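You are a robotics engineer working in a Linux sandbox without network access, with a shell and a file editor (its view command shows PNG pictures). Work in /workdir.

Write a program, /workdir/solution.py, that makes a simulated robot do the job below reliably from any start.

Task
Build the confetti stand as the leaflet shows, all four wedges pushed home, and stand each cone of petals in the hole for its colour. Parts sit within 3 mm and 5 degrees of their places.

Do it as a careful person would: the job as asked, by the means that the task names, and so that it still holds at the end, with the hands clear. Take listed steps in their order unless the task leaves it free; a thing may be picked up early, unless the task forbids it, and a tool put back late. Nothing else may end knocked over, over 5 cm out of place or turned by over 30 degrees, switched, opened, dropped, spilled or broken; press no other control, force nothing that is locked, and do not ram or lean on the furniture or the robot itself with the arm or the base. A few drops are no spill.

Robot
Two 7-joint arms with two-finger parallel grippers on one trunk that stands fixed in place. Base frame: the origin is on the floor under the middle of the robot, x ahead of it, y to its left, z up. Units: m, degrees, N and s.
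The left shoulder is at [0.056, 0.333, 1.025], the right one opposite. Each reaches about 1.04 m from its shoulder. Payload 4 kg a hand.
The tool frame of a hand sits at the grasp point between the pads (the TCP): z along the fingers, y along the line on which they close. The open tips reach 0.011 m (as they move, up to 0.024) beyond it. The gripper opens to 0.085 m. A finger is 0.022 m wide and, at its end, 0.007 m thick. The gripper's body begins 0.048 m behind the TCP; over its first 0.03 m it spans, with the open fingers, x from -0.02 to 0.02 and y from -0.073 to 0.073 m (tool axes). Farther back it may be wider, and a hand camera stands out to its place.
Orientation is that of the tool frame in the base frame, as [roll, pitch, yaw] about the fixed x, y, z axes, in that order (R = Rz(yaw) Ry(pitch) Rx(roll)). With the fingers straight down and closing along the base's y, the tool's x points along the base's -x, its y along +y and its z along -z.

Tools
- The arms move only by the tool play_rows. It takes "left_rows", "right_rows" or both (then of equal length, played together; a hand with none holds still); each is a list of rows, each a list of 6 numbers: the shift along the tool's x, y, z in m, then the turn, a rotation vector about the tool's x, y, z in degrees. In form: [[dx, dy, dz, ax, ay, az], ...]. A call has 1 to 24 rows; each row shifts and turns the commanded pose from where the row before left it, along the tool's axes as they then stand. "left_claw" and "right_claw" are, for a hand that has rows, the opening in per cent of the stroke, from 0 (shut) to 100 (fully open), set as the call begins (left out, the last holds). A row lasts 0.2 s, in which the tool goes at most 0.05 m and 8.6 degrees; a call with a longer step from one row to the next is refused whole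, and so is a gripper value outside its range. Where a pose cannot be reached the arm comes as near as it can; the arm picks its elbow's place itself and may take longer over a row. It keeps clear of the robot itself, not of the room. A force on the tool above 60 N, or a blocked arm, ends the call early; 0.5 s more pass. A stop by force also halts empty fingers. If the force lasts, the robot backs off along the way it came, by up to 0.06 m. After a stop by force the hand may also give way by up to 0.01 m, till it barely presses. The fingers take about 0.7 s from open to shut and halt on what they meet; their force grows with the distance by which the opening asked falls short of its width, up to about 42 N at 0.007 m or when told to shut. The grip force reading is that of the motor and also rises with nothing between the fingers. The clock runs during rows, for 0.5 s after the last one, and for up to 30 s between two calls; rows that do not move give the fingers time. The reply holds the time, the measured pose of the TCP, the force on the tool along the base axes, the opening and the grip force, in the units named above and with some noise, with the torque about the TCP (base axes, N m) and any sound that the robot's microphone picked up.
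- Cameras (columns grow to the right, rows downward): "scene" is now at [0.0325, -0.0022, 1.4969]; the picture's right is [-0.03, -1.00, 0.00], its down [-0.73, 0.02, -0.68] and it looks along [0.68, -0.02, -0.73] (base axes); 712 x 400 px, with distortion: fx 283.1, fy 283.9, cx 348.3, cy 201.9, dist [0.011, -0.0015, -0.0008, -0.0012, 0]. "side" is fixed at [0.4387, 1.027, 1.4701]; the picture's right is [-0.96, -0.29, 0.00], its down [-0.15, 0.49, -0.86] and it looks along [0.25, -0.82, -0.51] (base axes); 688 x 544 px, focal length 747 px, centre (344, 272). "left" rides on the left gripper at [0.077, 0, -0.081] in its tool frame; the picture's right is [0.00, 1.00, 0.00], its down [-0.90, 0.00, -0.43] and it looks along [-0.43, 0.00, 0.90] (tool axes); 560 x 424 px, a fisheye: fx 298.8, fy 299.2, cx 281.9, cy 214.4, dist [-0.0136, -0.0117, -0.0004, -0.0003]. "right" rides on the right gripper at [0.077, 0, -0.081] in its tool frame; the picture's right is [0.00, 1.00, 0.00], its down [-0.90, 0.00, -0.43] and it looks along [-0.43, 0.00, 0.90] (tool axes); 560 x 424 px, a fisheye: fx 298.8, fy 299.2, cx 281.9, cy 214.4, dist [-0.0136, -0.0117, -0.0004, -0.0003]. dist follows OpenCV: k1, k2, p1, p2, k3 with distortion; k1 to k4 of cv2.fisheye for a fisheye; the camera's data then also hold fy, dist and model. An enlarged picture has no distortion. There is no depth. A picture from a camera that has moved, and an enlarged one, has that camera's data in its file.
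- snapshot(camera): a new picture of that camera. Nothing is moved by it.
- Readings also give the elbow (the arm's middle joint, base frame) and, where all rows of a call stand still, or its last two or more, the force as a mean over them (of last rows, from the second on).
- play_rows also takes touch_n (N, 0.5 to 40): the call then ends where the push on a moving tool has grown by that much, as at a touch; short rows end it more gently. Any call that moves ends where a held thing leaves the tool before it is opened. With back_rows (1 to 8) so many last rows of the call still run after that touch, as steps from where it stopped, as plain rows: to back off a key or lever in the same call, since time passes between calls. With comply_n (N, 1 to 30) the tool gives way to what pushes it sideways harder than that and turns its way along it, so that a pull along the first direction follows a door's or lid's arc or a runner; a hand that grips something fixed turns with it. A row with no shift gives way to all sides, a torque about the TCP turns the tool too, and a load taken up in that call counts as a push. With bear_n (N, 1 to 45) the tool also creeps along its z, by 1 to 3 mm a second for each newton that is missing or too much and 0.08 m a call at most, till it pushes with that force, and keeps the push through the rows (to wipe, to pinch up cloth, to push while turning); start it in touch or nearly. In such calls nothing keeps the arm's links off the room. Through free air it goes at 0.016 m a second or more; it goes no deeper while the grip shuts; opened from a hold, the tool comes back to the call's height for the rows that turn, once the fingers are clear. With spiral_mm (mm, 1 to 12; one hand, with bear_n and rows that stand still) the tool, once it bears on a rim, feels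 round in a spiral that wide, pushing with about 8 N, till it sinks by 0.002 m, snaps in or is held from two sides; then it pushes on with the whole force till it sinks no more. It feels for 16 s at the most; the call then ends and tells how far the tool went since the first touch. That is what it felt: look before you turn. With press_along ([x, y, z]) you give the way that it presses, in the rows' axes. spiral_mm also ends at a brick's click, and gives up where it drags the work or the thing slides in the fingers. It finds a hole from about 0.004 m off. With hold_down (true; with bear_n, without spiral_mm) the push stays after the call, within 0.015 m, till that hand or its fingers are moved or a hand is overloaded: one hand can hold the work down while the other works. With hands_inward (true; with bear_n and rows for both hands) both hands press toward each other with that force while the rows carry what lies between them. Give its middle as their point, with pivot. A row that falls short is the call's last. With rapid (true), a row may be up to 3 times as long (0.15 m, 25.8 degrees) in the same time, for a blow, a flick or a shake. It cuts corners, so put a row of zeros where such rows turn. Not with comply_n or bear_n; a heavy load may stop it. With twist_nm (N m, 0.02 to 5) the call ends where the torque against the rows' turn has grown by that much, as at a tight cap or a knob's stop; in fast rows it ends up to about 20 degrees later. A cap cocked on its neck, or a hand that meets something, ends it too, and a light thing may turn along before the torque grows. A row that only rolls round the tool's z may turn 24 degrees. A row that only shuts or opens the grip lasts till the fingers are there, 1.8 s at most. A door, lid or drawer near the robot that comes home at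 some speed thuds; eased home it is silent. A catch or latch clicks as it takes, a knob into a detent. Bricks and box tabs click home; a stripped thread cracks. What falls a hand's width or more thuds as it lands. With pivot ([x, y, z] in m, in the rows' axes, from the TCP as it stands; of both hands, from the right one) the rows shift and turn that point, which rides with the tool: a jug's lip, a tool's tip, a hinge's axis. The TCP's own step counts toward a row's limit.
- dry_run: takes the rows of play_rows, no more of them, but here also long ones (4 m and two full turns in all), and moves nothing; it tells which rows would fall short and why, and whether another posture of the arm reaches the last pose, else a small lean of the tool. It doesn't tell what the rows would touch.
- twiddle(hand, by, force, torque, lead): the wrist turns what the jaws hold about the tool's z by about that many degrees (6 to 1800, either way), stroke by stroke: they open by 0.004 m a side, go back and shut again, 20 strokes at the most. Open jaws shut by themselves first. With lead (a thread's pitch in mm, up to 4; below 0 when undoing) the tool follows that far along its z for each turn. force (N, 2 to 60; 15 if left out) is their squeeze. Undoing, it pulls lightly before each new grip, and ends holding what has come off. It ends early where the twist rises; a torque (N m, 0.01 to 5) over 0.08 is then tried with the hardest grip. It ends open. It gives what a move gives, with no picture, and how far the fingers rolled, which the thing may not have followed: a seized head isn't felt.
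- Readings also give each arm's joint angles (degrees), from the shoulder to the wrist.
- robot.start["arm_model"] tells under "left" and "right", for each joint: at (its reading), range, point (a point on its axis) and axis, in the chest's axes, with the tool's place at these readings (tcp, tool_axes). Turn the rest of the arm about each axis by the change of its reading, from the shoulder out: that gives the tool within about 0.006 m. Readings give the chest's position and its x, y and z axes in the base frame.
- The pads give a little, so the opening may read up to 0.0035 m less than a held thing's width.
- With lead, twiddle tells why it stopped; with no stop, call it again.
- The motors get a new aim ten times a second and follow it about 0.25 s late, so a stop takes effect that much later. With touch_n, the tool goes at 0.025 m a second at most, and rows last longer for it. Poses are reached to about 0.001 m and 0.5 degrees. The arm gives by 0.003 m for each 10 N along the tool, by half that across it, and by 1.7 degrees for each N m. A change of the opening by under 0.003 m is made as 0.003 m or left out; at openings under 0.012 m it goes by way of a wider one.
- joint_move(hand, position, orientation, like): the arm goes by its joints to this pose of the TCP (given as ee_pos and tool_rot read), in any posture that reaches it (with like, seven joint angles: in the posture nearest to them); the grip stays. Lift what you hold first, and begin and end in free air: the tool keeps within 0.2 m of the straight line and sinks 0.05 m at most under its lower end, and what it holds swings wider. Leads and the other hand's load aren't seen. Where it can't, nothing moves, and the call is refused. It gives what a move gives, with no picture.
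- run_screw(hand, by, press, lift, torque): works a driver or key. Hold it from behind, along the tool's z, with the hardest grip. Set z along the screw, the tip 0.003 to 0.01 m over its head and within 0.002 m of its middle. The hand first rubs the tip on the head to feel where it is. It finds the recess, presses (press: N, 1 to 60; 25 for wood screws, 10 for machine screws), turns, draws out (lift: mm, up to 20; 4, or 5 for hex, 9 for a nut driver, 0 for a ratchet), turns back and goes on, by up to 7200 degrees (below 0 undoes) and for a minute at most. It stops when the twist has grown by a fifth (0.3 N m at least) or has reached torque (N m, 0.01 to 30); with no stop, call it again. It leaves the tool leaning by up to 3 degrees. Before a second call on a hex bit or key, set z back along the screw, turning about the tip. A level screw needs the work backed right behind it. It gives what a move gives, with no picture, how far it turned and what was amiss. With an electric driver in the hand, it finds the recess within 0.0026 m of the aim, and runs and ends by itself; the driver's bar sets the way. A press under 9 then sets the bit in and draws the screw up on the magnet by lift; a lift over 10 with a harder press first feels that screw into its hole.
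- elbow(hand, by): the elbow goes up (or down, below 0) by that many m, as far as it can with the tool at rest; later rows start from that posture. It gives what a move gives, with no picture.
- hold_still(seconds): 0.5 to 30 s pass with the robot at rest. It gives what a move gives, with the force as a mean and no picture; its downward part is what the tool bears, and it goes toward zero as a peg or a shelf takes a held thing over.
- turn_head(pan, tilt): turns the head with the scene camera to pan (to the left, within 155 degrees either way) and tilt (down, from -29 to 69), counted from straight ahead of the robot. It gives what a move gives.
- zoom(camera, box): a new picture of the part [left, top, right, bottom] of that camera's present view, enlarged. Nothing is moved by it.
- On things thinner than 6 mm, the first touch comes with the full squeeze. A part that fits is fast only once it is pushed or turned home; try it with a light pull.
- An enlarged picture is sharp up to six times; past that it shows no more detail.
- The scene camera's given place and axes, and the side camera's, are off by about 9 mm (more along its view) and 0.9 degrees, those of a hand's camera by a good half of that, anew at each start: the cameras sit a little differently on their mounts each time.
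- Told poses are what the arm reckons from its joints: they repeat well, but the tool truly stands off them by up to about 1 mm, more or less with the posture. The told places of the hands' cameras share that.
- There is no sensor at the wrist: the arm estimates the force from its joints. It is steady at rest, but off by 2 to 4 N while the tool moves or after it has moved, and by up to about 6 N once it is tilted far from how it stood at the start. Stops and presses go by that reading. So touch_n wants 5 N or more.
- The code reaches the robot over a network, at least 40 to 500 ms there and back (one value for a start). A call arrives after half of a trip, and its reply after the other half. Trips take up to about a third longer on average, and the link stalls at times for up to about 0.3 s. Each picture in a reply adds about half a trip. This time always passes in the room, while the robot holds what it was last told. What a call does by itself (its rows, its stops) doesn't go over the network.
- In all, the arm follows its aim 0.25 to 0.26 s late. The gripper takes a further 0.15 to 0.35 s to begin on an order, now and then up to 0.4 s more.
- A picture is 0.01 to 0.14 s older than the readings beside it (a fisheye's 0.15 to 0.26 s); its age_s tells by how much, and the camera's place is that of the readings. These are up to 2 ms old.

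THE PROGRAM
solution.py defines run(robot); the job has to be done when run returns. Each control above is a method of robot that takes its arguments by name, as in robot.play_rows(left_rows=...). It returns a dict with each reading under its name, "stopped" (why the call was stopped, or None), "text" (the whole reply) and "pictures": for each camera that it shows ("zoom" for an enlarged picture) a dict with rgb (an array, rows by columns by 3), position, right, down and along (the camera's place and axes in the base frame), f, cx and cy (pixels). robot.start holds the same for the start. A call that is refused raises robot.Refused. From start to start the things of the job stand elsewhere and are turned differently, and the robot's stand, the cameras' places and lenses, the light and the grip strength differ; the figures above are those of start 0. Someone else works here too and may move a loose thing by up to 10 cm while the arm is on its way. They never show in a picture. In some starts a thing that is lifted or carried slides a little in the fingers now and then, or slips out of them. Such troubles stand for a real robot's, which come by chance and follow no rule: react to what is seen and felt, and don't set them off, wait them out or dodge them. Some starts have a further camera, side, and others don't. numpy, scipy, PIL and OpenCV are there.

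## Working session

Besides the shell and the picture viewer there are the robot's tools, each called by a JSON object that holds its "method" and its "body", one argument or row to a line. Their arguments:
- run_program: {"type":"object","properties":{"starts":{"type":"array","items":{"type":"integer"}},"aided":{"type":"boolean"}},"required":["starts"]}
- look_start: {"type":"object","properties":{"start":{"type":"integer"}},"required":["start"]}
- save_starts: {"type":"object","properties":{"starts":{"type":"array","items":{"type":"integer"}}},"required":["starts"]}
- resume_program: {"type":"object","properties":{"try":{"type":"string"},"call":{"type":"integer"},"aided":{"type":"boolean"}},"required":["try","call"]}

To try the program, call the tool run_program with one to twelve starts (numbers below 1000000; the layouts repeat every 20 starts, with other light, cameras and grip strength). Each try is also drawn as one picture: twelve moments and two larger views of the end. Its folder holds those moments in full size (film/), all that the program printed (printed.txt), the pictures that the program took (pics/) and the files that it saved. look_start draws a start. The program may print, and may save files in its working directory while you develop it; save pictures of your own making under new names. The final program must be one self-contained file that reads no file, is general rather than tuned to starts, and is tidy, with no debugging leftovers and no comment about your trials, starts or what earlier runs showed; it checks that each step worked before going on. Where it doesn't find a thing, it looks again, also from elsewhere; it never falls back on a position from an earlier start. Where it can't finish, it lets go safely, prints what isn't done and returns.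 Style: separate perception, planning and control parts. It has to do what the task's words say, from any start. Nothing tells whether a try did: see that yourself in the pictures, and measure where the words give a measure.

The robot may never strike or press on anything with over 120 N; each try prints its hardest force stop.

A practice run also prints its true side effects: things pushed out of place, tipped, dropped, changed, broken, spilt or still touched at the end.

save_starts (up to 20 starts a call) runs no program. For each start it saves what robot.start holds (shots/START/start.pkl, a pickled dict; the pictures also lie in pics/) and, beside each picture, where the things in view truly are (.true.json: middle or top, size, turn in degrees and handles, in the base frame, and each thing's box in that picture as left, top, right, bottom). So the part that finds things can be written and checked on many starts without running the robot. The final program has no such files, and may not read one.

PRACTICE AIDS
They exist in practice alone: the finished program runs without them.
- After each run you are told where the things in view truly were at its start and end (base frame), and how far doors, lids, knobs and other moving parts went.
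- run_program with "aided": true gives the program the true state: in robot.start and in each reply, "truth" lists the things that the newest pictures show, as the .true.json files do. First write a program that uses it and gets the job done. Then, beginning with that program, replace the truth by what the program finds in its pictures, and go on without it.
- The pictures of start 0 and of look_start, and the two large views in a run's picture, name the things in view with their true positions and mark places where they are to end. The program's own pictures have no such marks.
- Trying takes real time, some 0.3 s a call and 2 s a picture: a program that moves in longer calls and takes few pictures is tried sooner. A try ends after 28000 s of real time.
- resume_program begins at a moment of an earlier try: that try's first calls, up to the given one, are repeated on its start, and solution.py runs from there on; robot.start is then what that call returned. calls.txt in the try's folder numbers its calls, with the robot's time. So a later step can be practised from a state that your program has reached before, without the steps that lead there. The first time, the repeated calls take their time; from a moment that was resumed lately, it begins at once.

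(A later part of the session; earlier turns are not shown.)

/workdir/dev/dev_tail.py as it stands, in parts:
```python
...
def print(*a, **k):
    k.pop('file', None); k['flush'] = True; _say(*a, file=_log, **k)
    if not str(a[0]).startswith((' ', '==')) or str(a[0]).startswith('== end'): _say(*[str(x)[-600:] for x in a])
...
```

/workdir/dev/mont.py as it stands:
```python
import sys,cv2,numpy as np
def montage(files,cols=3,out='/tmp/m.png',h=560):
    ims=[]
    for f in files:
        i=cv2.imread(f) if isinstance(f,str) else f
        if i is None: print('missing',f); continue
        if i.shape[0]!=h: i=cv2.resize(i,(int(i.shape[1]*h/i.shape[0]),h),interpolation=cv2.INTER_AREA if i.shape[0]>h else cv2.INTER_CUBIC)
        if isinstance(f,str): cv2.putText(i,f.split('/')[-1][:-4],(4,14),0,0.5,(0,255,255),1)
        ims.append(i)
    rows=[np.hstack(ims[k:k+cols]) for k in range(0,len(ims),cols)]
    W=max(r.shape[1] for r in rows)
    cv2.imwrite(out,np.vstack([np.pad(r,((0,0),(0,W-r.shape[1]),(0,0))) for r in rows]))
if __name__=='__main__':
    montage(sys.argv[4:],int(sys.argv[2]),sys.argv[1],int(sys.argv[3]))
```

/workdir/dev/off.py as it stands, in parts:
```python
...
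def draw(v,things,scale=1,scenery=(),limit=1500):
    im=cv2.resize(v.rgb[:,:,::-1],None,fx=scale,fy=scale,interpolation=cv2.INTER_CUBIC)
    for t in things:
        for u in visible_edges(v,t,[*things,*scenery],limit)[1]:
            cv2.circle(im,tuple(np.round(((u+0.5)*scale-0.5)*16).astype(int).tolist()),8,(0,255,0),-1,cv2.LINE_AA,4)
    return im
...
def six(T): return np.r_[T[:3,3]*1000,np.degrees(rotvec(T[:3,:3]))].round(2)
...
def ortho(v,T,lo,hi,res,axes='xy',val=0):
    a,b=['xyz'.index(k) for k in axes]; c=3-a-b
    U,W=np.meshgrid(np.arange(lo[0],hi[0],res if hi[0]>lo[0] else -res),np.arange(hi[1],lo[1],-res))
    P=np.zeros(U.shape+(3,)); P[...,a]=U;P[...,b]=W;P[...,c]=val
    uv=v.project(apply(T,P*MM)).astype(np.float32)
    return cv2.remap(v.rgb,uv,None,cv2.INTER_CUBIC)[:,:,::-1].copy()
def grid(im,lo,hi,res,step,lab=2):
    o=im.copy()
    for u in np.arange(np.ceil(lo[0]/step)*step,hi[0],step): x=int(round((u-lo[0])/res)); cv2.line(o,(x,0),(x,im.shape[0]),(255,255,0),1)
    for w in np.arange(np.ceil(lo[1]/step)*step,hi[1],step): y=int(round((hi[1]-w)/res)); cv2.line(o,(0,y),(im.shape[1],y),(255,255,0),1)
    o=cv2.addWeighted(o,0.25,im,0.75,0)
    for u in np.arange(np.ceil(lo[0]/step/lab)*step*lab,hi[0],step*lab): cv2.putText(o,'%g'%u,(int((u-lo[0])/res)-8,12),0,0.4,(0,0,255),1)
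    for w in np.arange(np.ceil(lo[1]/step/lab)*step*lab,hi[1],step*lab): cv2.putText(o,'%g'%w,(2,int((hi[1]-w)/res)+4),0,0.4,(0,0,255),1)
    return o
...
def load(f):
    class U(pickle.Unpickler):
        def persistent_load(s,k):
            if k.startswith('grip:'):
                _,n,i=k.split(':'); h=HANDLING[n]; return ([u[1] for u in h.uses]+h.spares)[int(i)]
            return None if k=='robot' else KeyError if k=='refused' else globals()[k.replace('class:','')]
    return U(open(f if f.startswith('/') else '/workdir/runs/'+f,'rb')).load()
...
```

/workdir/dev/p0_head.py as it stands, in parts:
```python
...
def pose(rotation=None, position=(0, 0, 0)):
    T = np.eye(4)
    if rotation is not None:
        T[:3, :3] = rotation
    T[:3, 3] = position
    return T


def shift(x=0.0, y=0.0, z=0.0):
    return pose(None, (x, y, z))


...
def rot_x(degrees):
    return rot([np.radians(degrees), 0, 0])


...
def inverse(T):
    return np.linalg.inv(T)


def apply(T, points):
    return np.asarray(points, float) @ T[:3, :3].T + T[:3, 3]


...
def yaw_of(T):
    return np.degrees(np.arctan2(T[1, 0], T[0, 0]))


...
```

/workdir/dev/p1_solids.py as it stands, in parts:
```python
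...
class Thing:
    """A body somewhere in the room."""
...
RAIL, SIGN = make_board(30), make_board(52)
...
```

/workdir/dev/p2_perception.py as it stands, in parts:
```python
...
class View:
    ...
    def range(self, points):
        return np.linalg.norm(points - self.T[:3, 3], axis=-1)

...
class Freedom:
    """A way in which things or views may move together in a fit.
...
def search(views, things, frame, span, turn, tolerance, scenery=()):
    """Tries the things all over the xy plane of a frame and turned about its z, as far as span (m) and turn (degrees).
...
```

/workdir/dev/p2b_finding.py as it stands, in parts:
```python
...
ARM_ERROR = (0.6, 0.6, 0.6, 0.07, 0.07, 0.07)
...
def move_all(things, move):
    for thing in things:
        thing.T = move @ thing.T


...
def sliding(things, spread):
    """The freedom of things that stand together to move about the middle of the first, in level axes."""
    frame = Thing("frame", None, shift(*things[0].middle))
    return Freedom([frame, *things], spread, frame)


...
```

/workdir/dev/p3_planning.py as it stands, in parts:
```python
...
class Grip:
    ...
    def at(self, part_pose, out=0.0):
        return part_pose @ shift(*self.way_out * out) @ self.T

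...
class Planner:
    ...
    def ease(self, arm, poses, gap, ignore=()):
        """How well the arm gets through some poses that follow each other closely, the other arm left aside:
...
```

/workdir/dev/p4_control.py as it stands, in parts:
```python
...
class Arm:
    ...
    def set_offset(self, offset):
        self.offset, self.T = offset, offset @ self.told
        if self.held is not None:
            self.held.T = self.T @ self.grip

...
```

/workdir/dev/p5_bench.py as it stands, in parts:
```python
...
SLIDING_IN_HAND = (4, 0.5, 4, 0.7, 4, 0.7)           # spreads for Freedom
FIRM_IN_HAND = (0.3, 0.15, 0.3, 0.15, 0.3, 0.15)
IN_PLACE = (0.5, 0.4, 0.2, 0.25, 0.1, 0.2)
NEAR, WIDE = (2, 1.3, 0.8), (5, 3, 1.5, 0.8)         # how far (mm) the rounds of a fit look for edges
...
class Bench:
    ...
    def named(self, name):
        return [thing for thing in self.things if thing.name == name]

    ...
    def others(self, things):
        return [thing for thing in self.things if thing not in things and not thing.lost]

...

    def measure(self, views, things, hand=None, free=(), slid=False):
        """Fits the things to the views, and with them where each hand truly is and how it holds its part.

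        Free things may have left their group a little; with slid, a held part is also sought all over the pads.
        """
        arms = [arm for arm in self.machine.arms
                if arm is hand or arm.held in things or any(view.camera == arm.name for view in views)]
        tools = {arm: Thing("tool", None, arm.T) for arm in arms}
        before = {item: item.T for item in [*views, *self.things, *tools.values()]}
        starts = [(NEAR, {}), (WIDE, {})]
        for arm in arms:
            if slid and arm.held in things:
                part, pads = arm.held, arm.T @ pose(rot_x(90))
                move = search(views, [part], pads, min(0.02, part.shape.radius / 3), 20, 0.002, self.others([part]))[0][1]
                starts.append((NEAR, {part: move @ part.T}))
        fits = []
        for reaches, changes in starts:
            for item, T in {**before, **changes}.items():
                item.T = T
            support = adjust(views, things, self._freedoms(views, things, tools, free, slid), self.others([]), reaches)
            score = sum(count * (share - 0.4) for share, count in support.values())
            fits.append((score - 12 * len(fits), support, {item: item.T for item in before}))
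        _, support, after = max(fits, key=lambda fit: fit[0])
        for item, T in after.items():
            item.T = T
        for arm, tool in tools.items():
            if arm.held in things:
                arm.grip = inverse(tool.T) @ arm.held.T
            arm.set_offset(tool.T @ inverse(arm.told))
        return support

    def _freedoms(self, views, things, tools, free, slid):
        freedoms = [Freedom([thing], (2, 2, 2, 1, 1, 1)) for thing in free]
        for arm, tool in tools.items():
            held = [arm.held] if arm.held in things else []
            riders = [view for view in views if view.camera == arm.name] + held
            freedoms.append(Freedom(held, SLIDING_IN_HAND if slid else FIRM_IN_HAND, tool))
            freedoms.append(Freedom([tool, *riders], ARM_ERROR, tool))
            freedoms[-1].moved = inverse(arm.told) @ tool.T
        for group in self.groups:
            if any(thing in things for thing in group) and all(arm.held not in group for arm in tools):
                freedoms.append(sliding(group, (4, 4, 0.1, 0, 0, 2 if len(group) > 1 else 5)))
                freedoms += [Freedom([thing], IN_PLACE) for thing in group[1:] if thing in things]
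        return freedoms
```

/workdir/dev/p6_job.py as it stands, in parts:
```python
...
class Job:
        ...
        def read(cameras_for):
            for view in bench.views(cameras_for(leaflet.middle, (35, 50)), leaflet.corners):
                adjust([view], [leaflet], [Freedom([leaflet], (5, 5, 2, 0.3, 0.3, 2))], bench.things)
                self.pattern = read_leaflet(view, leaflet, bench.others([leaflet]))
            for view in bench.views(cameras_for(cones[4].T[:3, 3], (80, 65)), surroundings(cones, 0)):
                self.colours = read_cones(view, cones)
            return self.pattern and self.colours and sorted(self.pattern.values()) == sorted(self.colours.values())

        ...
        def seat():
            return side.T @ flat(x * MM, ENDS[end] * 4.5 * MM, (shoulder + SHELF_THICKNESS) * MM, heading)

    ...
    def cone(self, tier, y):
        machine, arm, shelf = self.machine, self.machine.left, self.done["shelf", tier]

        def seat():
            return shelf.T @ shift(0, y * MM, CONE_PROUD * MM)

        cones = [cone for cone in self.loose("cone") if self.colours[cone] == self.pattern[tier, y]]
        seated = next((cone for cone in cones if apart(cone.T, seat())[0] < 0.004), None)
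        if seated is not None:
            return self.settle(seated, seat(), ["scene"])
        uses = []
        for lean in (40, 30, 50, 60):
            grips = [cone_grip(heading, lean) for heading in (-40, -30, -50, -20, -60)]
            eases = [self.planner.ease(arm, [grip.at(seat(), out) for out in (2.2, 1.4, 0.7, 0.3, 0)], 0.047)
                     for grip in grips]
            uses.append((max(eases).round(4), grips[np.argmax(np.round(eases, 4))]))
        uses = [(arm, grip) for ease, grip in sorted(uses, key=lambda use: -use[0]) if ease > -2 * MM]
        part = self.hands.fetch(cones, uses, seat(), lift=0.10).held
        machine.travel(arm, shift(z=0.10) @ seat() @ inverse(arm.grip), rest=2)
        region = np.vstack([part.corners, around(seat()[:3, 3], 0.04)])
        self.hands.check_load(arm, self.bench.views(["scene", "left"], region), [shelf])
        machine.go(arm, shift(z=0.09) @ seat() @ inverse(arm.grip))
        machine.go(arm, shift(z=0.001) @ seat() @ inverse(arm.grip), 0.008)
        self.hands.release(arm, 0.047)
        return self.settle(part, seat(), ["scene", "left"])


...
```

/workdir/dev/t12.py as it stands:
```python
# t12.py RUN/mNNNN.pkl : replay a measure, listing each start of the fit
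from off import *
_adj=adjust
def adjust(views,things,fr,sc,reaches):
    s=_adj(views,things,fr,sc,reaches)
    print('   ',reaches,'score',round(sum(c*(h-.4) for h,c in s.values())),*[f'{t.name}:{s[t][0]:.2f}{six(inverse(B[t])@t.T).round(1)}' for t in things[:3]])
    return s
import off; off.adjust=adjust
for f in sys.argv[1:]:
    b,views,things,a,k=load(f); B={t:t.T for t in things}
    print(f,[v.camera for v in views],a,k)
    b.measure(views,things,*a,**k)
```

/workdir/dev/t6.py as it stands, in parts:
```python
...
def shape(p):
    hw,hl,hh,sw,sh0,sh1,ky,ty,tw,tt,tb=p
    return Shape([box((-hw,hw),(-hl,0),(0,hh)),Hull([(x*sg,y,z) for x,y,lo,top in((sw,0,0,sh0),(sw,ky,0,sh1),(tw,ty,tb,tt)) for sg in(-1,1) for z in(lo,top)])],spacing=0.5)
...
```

View /tmp/a.png

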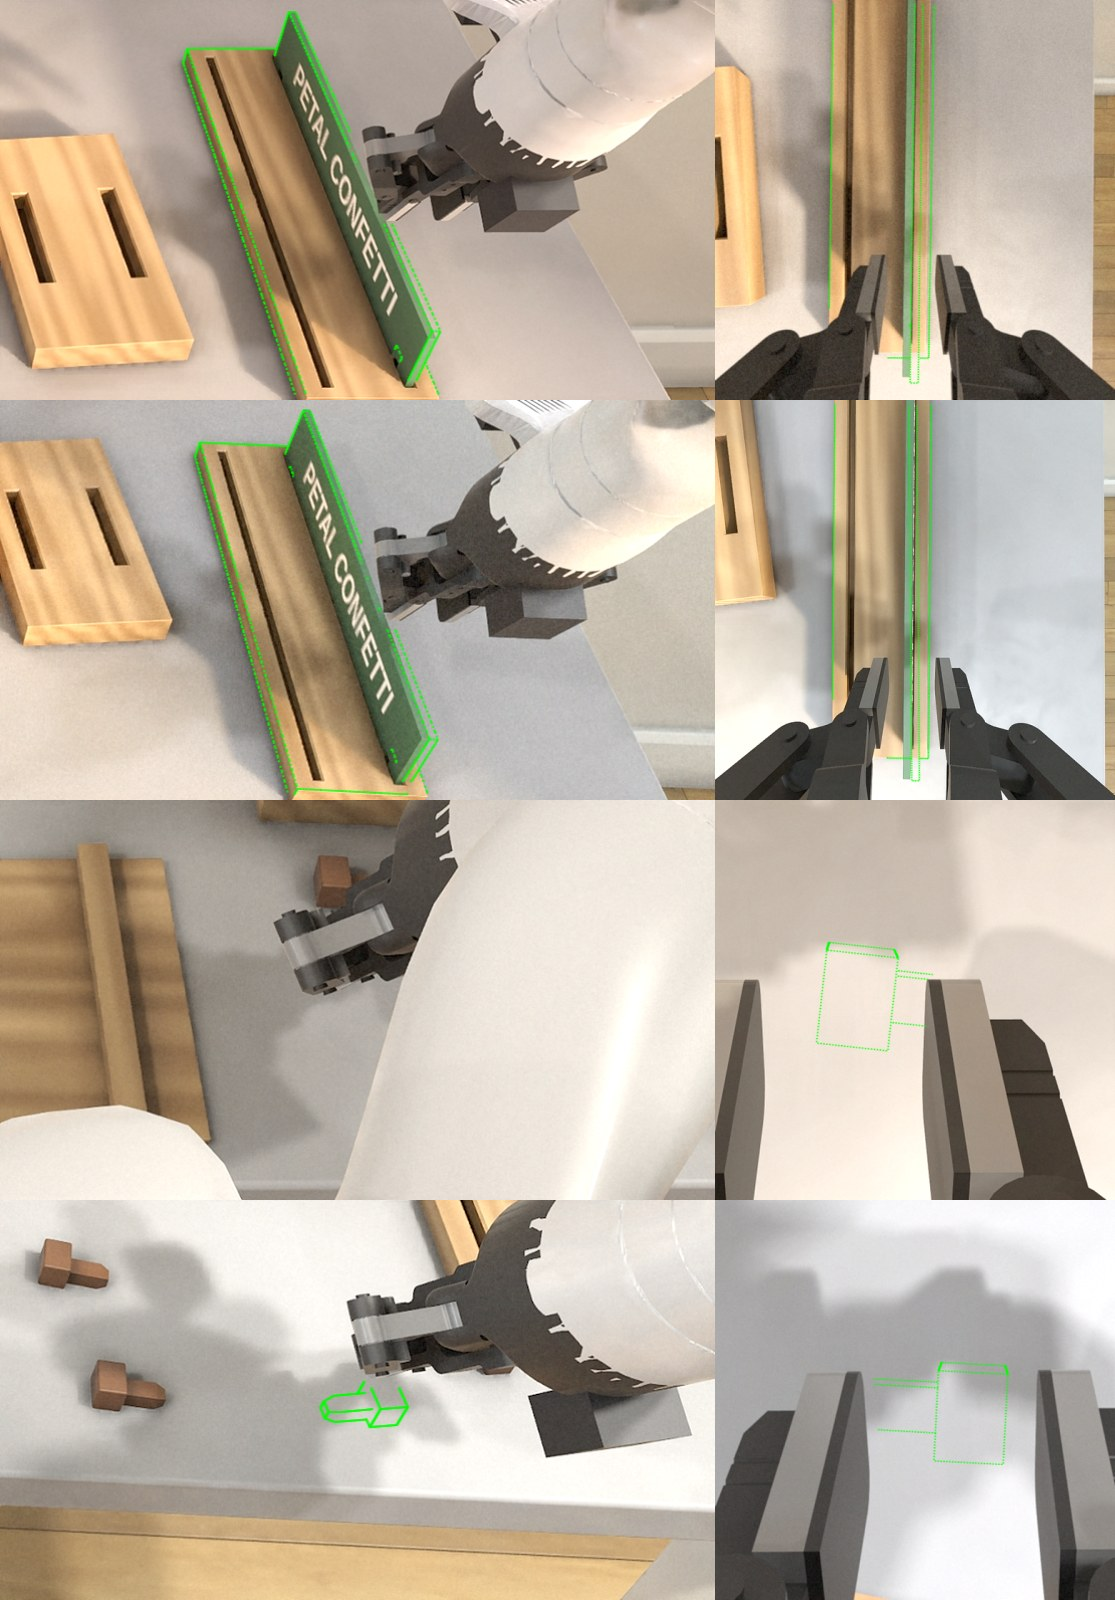

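```bash
cd /workdir/dev; cat > t15.py <<'EOF'
from off import *
ims=[]
for f in ('020_start7/m0368.pkl','020_start5/m0385.pkl','020_start9/m0433.pkl'):
    b,views,things,a,k=load(f)
    s=b.measure(views,things,*a,**k)
    h=b.named('holder')[0]; sg=b.named('sign')[0]
    print(f,{t.name:round(s[t][0],2) for t in things},six(inverse(h.T)@sg.T))
    T=sg.T@shift(-0.025,0,-0.006)
    for v in views:
        im=ortho(v,T,(-180,-55),(180,55),0.25,'yx',14)
        ims.append(grid(im,(-180,-55),(180,55),0.25,5,4))
cv2.imwrite('/tmp/a.png',np.vstack(ims[:4]))
EOF
python3 t15.py; cd ..; grep -A12 "== the front rail" runs/020_start6/log.txt | grep MEAS | cut -c1-200;  grep -A12 "== the front rail" runs/020_start9/log.txt | grep MEAS | cut -c1-200; grep -h REFIND runs/020_start6/log.txt | head -5
```

```text
020_start7/m0368.pkl {'holder': np.float32(0.91), 'sign': np.float32(0.95)} [24.95 -0.09  6.06  0.01 -0.03  0.02]
020_start5/m0385.pkl {'holder': np.float32(0.92), 'sign': np.float32(0.9)} [25.01 -0.17  6.28  0.03 -0.04  0.13]
020_start9/m0433.pkl {'sign': np.float32(0.97)} [24.61 -0.68  6.86  0.2  -0.14  0.02]
  MEASURE #110 ['s', 'r'] holder:0.88/506[ 0.2  0.4  0.   0.  -0.   0. ] rail:0.99/584 sign:0.98/502 offl[0. 0. 0.] offr[-1.3 -2.3 -0.5]
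  MEASURE #123 ['s', 's', 'r', 'r', 'l', 'l'] rail:0.96/1165[ 0.8  0.7 -1.1 -0.3 -0.5 -0.5] base:0.71/896[-0.3  0.4  0.2 -0.   0.   0.2] side:0.89/692[-0.9  0.8 -0.4  0.1  0.   0.3] side:0.84/326[ 0.5
  MEASURE #143 ['s', 'r'] holder:0.89/513 rail:0.98/576 sign:0.98/507 offl[0. 0. 0.] offr[ 0.3 -1.6  0.3]
  MEASURE #156 ['s', 's', 'r', 'r', 'l', 'l'] rail:0.93/1065[ 0.8  1.3  0.2 -0.2 -0.5 -0.4] base:0.76/819[ 0.3  0.3  0.1  0.  -0.   0.1] side:0.90/673[ 0.3  0.2 -0.5  0.4  0.1  0. ] side:0.87/235 offl
  REFIND rack   True (5s)
  REFIND holder   True (2s)
  REFIND tray   True (2s)
  REFIND leaflet   True (1s)
  REFIND carrier   True (2s)
```

```bash
cd /workdir/dev; cat > t15.py <<'EOF'
from off import *
for s in (6,9,7):
  print('start',s)
  for f in sorted(glob.glob(f'/workdir/runs/020_start{s}/tr*.pkl'))[:11]:
    tr,things=pickle.load(open(f,'rb'))
    t=[x for x in tr if 'sign' in x['name']]
    T=[T for n,T in things if n=='sign']
    if T: print(f[-8:-4],[(np.array(x['centre'])*1000,x['yaw'],x.get('tilt')) for x in t], (apply(T[0],SIGN.middle)*1000).round(1), round(yaw_of(T[0]),1))
EOF
python3 t15.py; cd ..; dev/lg 020_start6 380 386 250;  dev/lg 020_start9 414 435 250
```

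```text
start 6
0040 [(array([ 766., -449.,  772.]), 0.0, 0)] [ 763.6 -448.3  772. ] -90.6
0078 [(array([ 766., -449.,  772.]), 0.0, 0)] [ 763.6 -448.3  772. ] -90.6
0106 [(array([ 766., -449.,  772.]), 0.0, 0)] [ 763.6 -448.3  772. ] -90.6
0137 [(array([ 766., -447.,  772.]), -1.0, 0)] [ 763.6 -448.3  771.9] -90.6
0182 [(array([ 766., -447.,  772.]), -1.0, 0)] [ 763.6 -448.3  771.9] -90.6
0242 [(array([ 766., -447.,  772.]), -1.0, 0)] [ 763.6 -448.3  771.9] -90.6
0276 [(array([ 766., -447.,  772.]), -1.0, 0)] [ 763.6 -448.3  771.9] -90.6
0310 [(array([ 766., -447.,  772.]), -1.0, 0)] [ 763.6 -448.3  771.9] -90.6
0346 [(array([ 766., -447.,  772.]), -1.0, 0)] [ 763.6 -448.3  771.9] -90.6
0380 [(array([ 766., -447.,  772.]), -1.0, 0)] [ 763.6 -448.3  771.9] -90.6
0450 [(array([746., 255., 936.]), 126.0, 14)] [ 766.3 -447.6  771.6] -91.0
start 9
0051 [(array([ 756., -439.,  772.]), 0.0, 0)] [ 755.3 -439.3  772. ] -90.3
0083 [(array([ 756., -439.,  772.]), 0.0, 0)] [ 755.3 -439.3  772. ] -90.5
0114 [(array([ 756., -439.,  772.]), 0.0, 0)] [ 755.3 -439.3  772. ] -90.5
0139 [(array([ 756., -439.,  772.]), 0.0, 0)] [ 755.3 -439.3  772. ] -90.5
0170 [(array([ 756., -437.,  772.]), -1.0, 0)] [ 755.4 -439.3  771.9] -90.4
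0222 [(array([ 756., -437.,  772.]), -1.0, 0)] [ 755.4 -439.3  771.9] -90.4
0275 [(array([ 756., -437.,  772.]), -1.0, 0)] [ 755.4 -439.3  771.9] -90.4
0309 [(array([ 756., -437.,  772.]), -1.0, 0)] [ 755.4 -439.3  771.9] -90.4
0343 [(array([ 756., -437.,  772.]), -1.0, 0)] [ 755.4 -439.3  771.9] -90.4
0379 [(array([ 756., -437.,  772.]), -1.0, 0)] [ 755.4 -439.3  771.9] -90.4
0413 [(array([ 756., -437.,  772.]), -1.0, 0)] [ 755.4 -439.3  771.9] -90.4
start 7
0040 [(array([ 741., -462.,  772.]), -1.0, 0)] [ 741.5 -462.2  772. ] -91.2
0063 [(array([ 741., -462.,  772.]), -1.0, 0)] [ 741.5 -462.2  772. ] -91.2
0088 [(array([ 741., -462.,  772.]), -1.0, 0)] [ 741.5 -462.2  772. ] -91.2
0120 [(array([ 741., -462.,  772.]), -1.0, 0)] [ 741.7 -462.2  772. ] -91.3
0165 [(array([ 741., -462.,  772.]), -1.0, 0)] [ 741.7 -462.2  772. ] -91.3
0211 [(array([ 741., -462.,  772.]), -1.0, 0)] [ 741.7 -462.2  772. ] -91.3
0245 [(array([ 741., -462.,  772.]), -1.0, 0)] [ 741.7 -462.2  772. ] -91.3
0278 [(array([ 741., -462.,  772.]), -1.0, 0)] [ 741.7 -462.2  772. ] -91.3
0314 [(array([ 741., -462.,  772.]), -1.0, 0)] [ 741.7 -462.2  772. ] -91.3
0364 [(array([ 741., -462.,  772.]), -1.0, 0)] [ 741.7 -462.2  772. ] -91.3
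0412 [(array([863., -21., 947.]), 86.0, 0)] [863.1 -21.3 947.4] -3.6
 MEASURE #380 ['s', 'l', 'r'] base:0.80/162 side:0.92/488 rail:0.98/406[0.7 0.5 0.1 0.2 -0. -0.] shelf:0.66/476 shelf:0.78/627 wedge:0.84/528[-0.6 0.1 -0.5 1.4 0.4 -0.3]
 misplacement wedge [0.66 0.3 0.81] [-0.6 0.1 -0.5 1.4 0.4 -0.3]
== the sign at call 380 t=600 real=961
 PICK sign None (0s)
 PICK_TO_PASS sign ('right', array([0. , -85. , 52. , -113.4, -113.4, -25.1]), array([763.7, -448.3, 745.9, 0.1, -0.1, -90.6])) (0s)
 #381 t=604 l n=11 p=[538.3 460.4 1069.5] F=[0. 0.5 -1.2] gap=32.5/0.1 q=[-2 15 22 87 -13 65 26] 
 #382 t=609 r n=18 {'claw': 28.2} p=[677.3 -447.1 852.8] F=[0.8 -1.3 1.6] gap=24.5/0.0 q=[-7 40 11 93 -31 26 39] 
 MEASURE #384 ['s', 'r'] holder:0.69/655[-2.1 0.4 0.1 -0. 0. -0.5] sign:0.54/556[-0. 2.2 -0.3 -1.1 0.2 -0.4]
 #385 t=611 r n=2 p=[681.8 -448.5 837.9] F=[0.8 0. 2.3] gap=24.5/0.0 q=[-7 42 11 92 -31 26 38] 
 #386 t=613 r n=10 {'touch_n': 10} p=[682.1 -447. 804.3] F=[0.6 -0.1 2.4] gap=24.5/0.0 q=[-8 45 8 93 -32 21 40] 
 #414 t=702 l n=12 p=[539.7 460.1 1070.2] F=[1.6 -0.1 0.3] gap=32.4/0.0 q=[8 17 36 87 -18 67 30] 
 #415 t=705 joint l n=0 p=[540.1 460.1 1069.2] F=[0.9 0.4 -0.7] gap=32.4/0.0 q=[-16 15 3 86 -6 64 21] 
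 #416 t=708 r n=15 {'claw': 28.2} p=[668.8 -439. 852.9] F=[0.9 2.4 0.4] gap=24.6/0.0 q=[-4 39 14 96 -34 25 41] 
 MEASURE #418 ['s', 'r'] holder:0.66/674[-1.9 0.2 0.1 0. -0. -0.4] sign:0.32/573[0.1 -0.6 -0.1 -0.1 0.1 0.4]
the sign: the sign is not where it was
 #419 t=711 r n=8 p=[539.6 -460.5 1071.5] F=[0.6 1.7 0.7] gap=24.6/0.1 q=[1 16 26 87 -14 65 28] 
 REFIND carrier True (2s)
 REFIND base True (4s)
 REFIND rack True (3s)
 REFIND holder True (2s)
 REFIND tray True (4s)
 REFIND leaflet True (3s)
 #427 t=725 r n=8 p=[643.9 -438.3 1088.] F=[0.7 1.3 1.4] gap=24.6/0.1 q=[3 24 26 75 -20 63 26] 
 FALLEN 1 sign 0.92 [754.3 -437.2 747. -0.4 -0.5 -90.9] ['scene', 'right'] (1s)
 SEEK sign True (6s)
 RECOVERED carrier[592.5 9. 739.9 -0. 0. 1.8] moved 2 sign[754.2 -436.8 747. 0. -0.3 -90.9] moved 3
 PICK sign None (0s)
 PICK_TO_PASS sign ('right', array([0. , -85. , 52. , -113.4, -113.4, -25.1]), array([754.2, -436.8, 747. , 0. , -0.3, -90.9])) (0s)
 #431 t=729 r n=10 {'claw': 28.2} p=[669.7 -435.1 853.8] F=[-0.1 0.8 0.8] gap=24.6/0.2 q=[-4 39 13 96 -33 24 39] 
 MEASURE #433 ['s', 'r'] sign:0.97/588
 #434 t=731 r n=3 p=[669.9 -433.4 830.6] F=[-0.1 1. 0.9] gap=24.6/0.0 q=[-5 41 11 97 -35 21 41] 
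 #435 t=734 r n=10 {'touch_n': 10} p=[670.2 -433.8 798.2] F=[0.2 0.8 -0.6] gap=24.6/0.1 q=[-7 44 7 98 -36 16 44] 
```

```bash
cd /workdir/dev; cp p5_bench.py old/p5_bench_020.py; python3 - <<'EOF'
s = open('p6_job.py').read()
s = s.replace("""            eases = [self.planner.ease(arm, [grip.at(seat(), out) for out in (2.2, 1.4, 0.7, 0.3, 0)], 0.047)
                     for grip in grips]
            uses.append((max(eases).round(4), grips[np.argmax(np.round(eases, 4))]))""",
"""            eases = np.round([self.planner.ease(arm, [grip.at(seat(), out) for out in (2.2, 1.4, 0.7, 0.3, 0)], 0.047)
                              for grip in grips], 4)
            uses.append((eases.max(), grips[eases.argmax()]))""")
open('p6_job.py','w').write(s)
s = open('p5_bench.py').read()
a = s.index("    def measure(self"); b = s.index("    def _freedoms")
s = s[:a] + '''    def measure(self, views, things, hand=None, free=(), slid=False):
        """Fits the things to the views, and with them where each hand truly is and how it holds its part.

        Free things may have left their group a little; with slid, a held part may be anywhere on the pads.
        As the edges of thin plates are easily mistaken for each other, the best of several fits is kept.
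        """
        arms = [arm for arm in self.machine.arms
                if arm is hand or arm.held in things or any(view.camera == arm.name for view in views)]
        tools = {arm: Thing("tool", None, arm.T) for arm in arms}
        held = {arm.held: arm for arm in arms if arm.held in things}
        groups = [group for group in self.groups if group[0] not in held and any(thing in things for thing in group)]
        expected = {item: item.T for item in [*views, *self.things, *tools.values()]}
        fits = []

        def put(poses):
            for item, T in poses.items():
                item.T = T

        def fit(reaches):
            freedoms = [Freedom([thing], (2, 2, 2, 1, 1, 1)) for thing in free]
            for arm, tool in tools.items():
                load = [arm.held] if arm.held in held else []
                freedoms.append(Freedom(load, SLIDING_IN_HAND if slid else FIRM_IN_HAND, tool))
                freedoms.append(Freedom([tool, *load, *(view for view in views if view.camera == arm.name)], ARM_ERROR, tool))
                freedoms[-1].moved = inverse(arm.told) @ tool.T
            for group in groups:
                freedoms.append(sliding(group, (4, 4, 0.1, 0, 0, 2 if len(group) > 1 else 5)))
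                freedoms += [Freedom([thing], IN_PLACE) for thing in group[1:] if thing in things]
            support = adjust(views, things, freedoms, self.others([]), reaches)
            score = sum(count * (share - 0.4) for share, count in support.values())
            fits.append((score - 10 * len(fits), support, {item: item.T for item in expected}))
            fits.sort(key=lambda entry: -entry[0])

        for reaches in (NEAR, WIDE):
            put(expected)
            fit(reaches)
        for searching in (False, True):
            put(fits[0][2])
            put({thing: tools[held[thing]].T @ held[thing].grip if thing in held else expected[thing] for thing in self.things})
            for part, arm in held.items() if searching and slid else ():
                pads, span = tools[arm].T @ pose(rot_x(90)), min(0.02, part.shape.radius / 3)
                move_all([part], search(views, [part], pads, span, 20, 0.002, self.others([part]))[0][1])
            for group in groups if searching else ():
                seen = [thing for thing in group if thing in things]
                move_all(group, search(views, seen, shift(*group[0].middle), 0.009, 2, 0.0015, self.others(seen))[0][1])
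            fit(NEAR)
        put(fits[0][2])
        for arm, tool in tools.items():
            if arm.held in held:
                arm.grip = inverse(tool.T) @ arm.held.T
            arm.set_offset(tool.T @ inverse(arm.told))
        return fits[0][1]
'''
open('p5_bench.py','w').write(s)
EOF
time python3 t12.py 020_start6/m0412.pkl 020_start6/m0384.pkl 020_start9/m0418.pkl
```

```text
020_start6/m0412.pkl ['scene', 'scene', 'left', 'left', 'right', 'right'] () {'slid': True}
    (2, 1.3, 0.8) score 909 sign:0.53[ 0.2 -0.2  0.2  0.2 -0.5 -0.3] base:0.64[ 0.4 -0.6 -0.   0.  -0.  -0.2] side:0.54[ 1.4 -0.2  0.4 -0.   0.1 -0. ]
    (5, 3, 1.5, 0.8) score 1454 sign:0.78[ 2.6 -0.4  2.7 -0.4 -4.4 -0.2] base:0.81[ 0.8 -0.6  0.1  0.  -0.  -0.3] side:0.80[ 1.4 -0.   0.4 -0.1  0.1 -0.1]
    (2, 1.3, 0.8) score 1392 sign:0.67[ 1.5 -0.4  3.  -0.2  0.7 -0.2] base:1.00[ 0.1 -0.5  0.1  0.  -0.  -0.1] side:0.84[ 0.5 -0.1  0.7  0.1  0.   0.1]
    (2, 1.3, 0.8) score 1480 sign:0.74[ 1.7 -0.4  3.1 -0.2  0.7 -0.1] base:1.00[ 0.3 -0.6  0.1  0.  -0.  -0.1] side:0.83[ 0.8 -0.1  0.8  0.   0.  -0. ]
020_start6/m0384.pkl ['scene', 'right'] (<off.Arm object at 0x7f82cda36c40>,) {}
    (2, 1.3, 0.8) score 253 holder:0.50[-1.8  0.2 -0.1 -0.   0.  -0.4] sign:0.73[-1.6  0.2 -0.4  0.   0.  -0.5]
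    (5, 3, 1.5, 0.8) score 271 holder:0.69[-2.1  0.4  0.1 -0.   0.  -0.5] sign:0.54[-0.   2.2 -0.3 -1.1  0.2 -0.4]
    (2, 1.3, 0.8) score 45 holder:0.44[-1.3 -0.2  0.  -0.   0.  -0. ] sign:0.44[-0.2 -1.2 -0.1 -0.   0.   0.2]
    (2, 1.3, 0.8) score 650 holder:0.89[-2.  -0.1  0.  -0.   0.  -0.5] sign:0.97[-2.  -0.4  0.1  0.   0.  -0.6]
020_start9/m0418.pkl ['scene', 'right'] (<off.Arm object at 0x7f82cd7917f0>,) {}
    (2, 1.3, 0.8) score 59 holder:0.54[-1.4  0.2  0.  -0.   0.   0.2] sign:0.34[-0.1 -0.  -0.2 -0.3  0.   0.1]
    (5, 3, 1.5, 0.8) score 128 holder:0.66[-1.9  0.2  0.   0.  -0.  -0.4] sign:0.32[ 0.2 -0.6 -0.1 -0.1  0.   0.4]
    (2, 1.3, 0.8) score 73 holder:0.51[-1.1  0.1  0.  -0.   0.   0.2] sign:0.40[-0.8 -1.3 -0.2  0.5 -0.1  0.4]
    (2, 1.3, 0.8) score 588 holder:0.93[-1.9  0.2  0.   0.  -0.  -0.4] sign:0.78[-1.9 -0.2  0.   0.1 -0.  -0.5]
real	0m5.365s
user	0m6.838s
sys	0m0.180s
```

```bash
cd /workdir/dev; cat > t15.py <<'EOF'
from off import *
rng=np.random.default_rng(0)
res=[]
for i in range(14):
    b,views,things,a,k=load('020_start6/m0412.pkl'); m=b.machine; L=m.left
    g0=L.grip; T0=L.T
    d=shift(*rng.normal(0,0.002,3))
    L.set_offset(d@L.offset)
    for v in views:
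        if v.camera=='left': v.T=d@v.T
    s=b.measure(views,things,*a,**k)
    sc=sum(c*(h-.4) for h,c in s.values())
    print(round(sc),round(s[things[0]][0],2),'d',six(d)[:3].round(1),'offL',((L.T-L.told)[:3,3]*1000).round(1),six(inverse(L.told)@L.T)[3:],'offR',((m.right.T-m.right.told)[:3,3]*1000).round(1),'grip',six(inverse(g0)@L.grip).round(1))
    res.append((sc,np.hstack([cv2.resize(draw(v,things,1),(560,420)) for v in views[2:5]])))
res.sort(key=lambda r:-r[0]); cv2.imwrite('/tmp/a.png',res[0][1])
EOF
python3 t15.py; grep -h "MEASURE #39[28]\|MEASURE #41" ../runs/020_start6/log.txt | grep -o "off.*"
```

```text
1912 0.97 d [ 0.2 -0.3  1.3] offL [ 1.3 -0.6  2.7] [-0.04 -0.07 -0.17] offR [-0.4 -0.6 -1.5] grip [-0.4  0.2 -1.4 -0.1  0.1  0. ]
1858 0.98 d [ 0.2 -1.1  0.7] offL [ 1.4 -0.7  2.7] [ 0.09 -0.02 -0.18] offR [-0.5 -0.5 -1.5] grip [-0.4  0.3 -1.3 -0.2 -0.  -0. ]
1873 0.97 d [ 2.6  1.9 -1.4] offL [ 1.3 -0.5  2.7] [-0.03 -0.08 -0.16] offR [-0.4 -0.7 -1.5] grip [-0.4  0.2 -1.4 -0.1  0.1  0.1]
1159 0.73 d [-2.5 -1.2  0.1] offL [-1.  -1.4  4.5] [ 0.11  0.06 -0.25] offR [-0.3 -2.  -0.7] grip [-0.6  0.9 -1.2 -0.4 -1.3 -0.6]
847 0.53 d [-4.6 -0.4 -2.5] offL [-2.7 -0.4 -4. ] [ 0.04  0.14 -0.13] offR [-1.  -0.7 -1.1] grip [17.4 -2.  -2.7  0.6  0.1  1.1]
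1256 0.77 d [-1.5 -1.1 -0.6] offL [-0.4 -1.3  4.2] [ 0.13 -0.01 -0.3 ] offR [-0.1 -2.3 -0.4] grip [-0.4  1.1 -1.2 -0.4 -1.5 -0.7]
1867 0.95 d [ 0.8  2.1 -0.3] offL [ 1.4 -0.7  2.6] [-0.07 -0.08 -0.18] offR [-0.4 -0.5 -1.5] grip [-0.4  0.3 -1.4 -0.1  0.2  0. ]
1914 0.98 d [ 2.7 -1.3  0.7] offL [ 1.3 -0.6  2.7] [-0.03 -0.07 -0.17] offR [-0.4 -0.6 -1.5] grip [-0.4  0.2 -1.4 -0.1  0.1  0. ]
1910 0.98 d [ 1.8  0.2 -1.5] offL [ 1.3 -0.6  2.7] [-0.05 -0.07 -0.17] offR [-0.4 -0.7 -1.5] grip [-0.4  0.2 -1.4 -0.1  0.1  0. ]
1270 0.77 d [-1.8 -0.9  0.4] offL [-0.4 -1.3  4.2] [ 0.11 -0.03 -0.29] offR [ 0.  -2.2 -0.5] grip [-0.5  1.  -1.2 -0.4 -1.5 -0.7]
1178 0.73 d [-2.  -0.4 -0.3] offL [-1.1 -1.3  4.6] [ 0.11  0.03 -0.23] offR [-0.1 -2.  -0.6] grip [-0.6  0.7 -1.2 -0.3 -1.4 -0.5]
1917 0.97 d [1.1 0.4 0.7] offL [ 1.3 -0.6  2.7] [-0.04 -0.08 -0.17] offR [-0.4 -0.7 -1.5] grip [-0.4  0.2 -1.4 -0.1  0.1  0.1]
1447 0.7 d [-1.3 -0.3  1.6] offL [ 1.6 -1.2  5.3] [ 0.11  0.02 -0.25] offR [-0.8 -2.3 -0.4] grip [-0.2  0.9 -1.3 -0.2 -0.5 -0.4]
1826 0.92 d [ 3.  -2.5  3. ] offL [ 1.3 -0.6  2.7] [-0.05 -0.08 -0.13] offR [-0.5 -0.6 -1.6] grip [-0.4  0.3 -1.4 -0.1  0.2  0. ]
offl[0. 0. 0.] offr[-0.  -0.   0.1]
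offl[1.5 0.6 1.5] offr[ 0.2 -0.   0.1]
offl[ 2.2 -1.   4.1] offr[ 0.  -2.6  0.8]
offl[ 2.  -0.8  4.2] offr[ 0.1 -2.4 -0.5]
```

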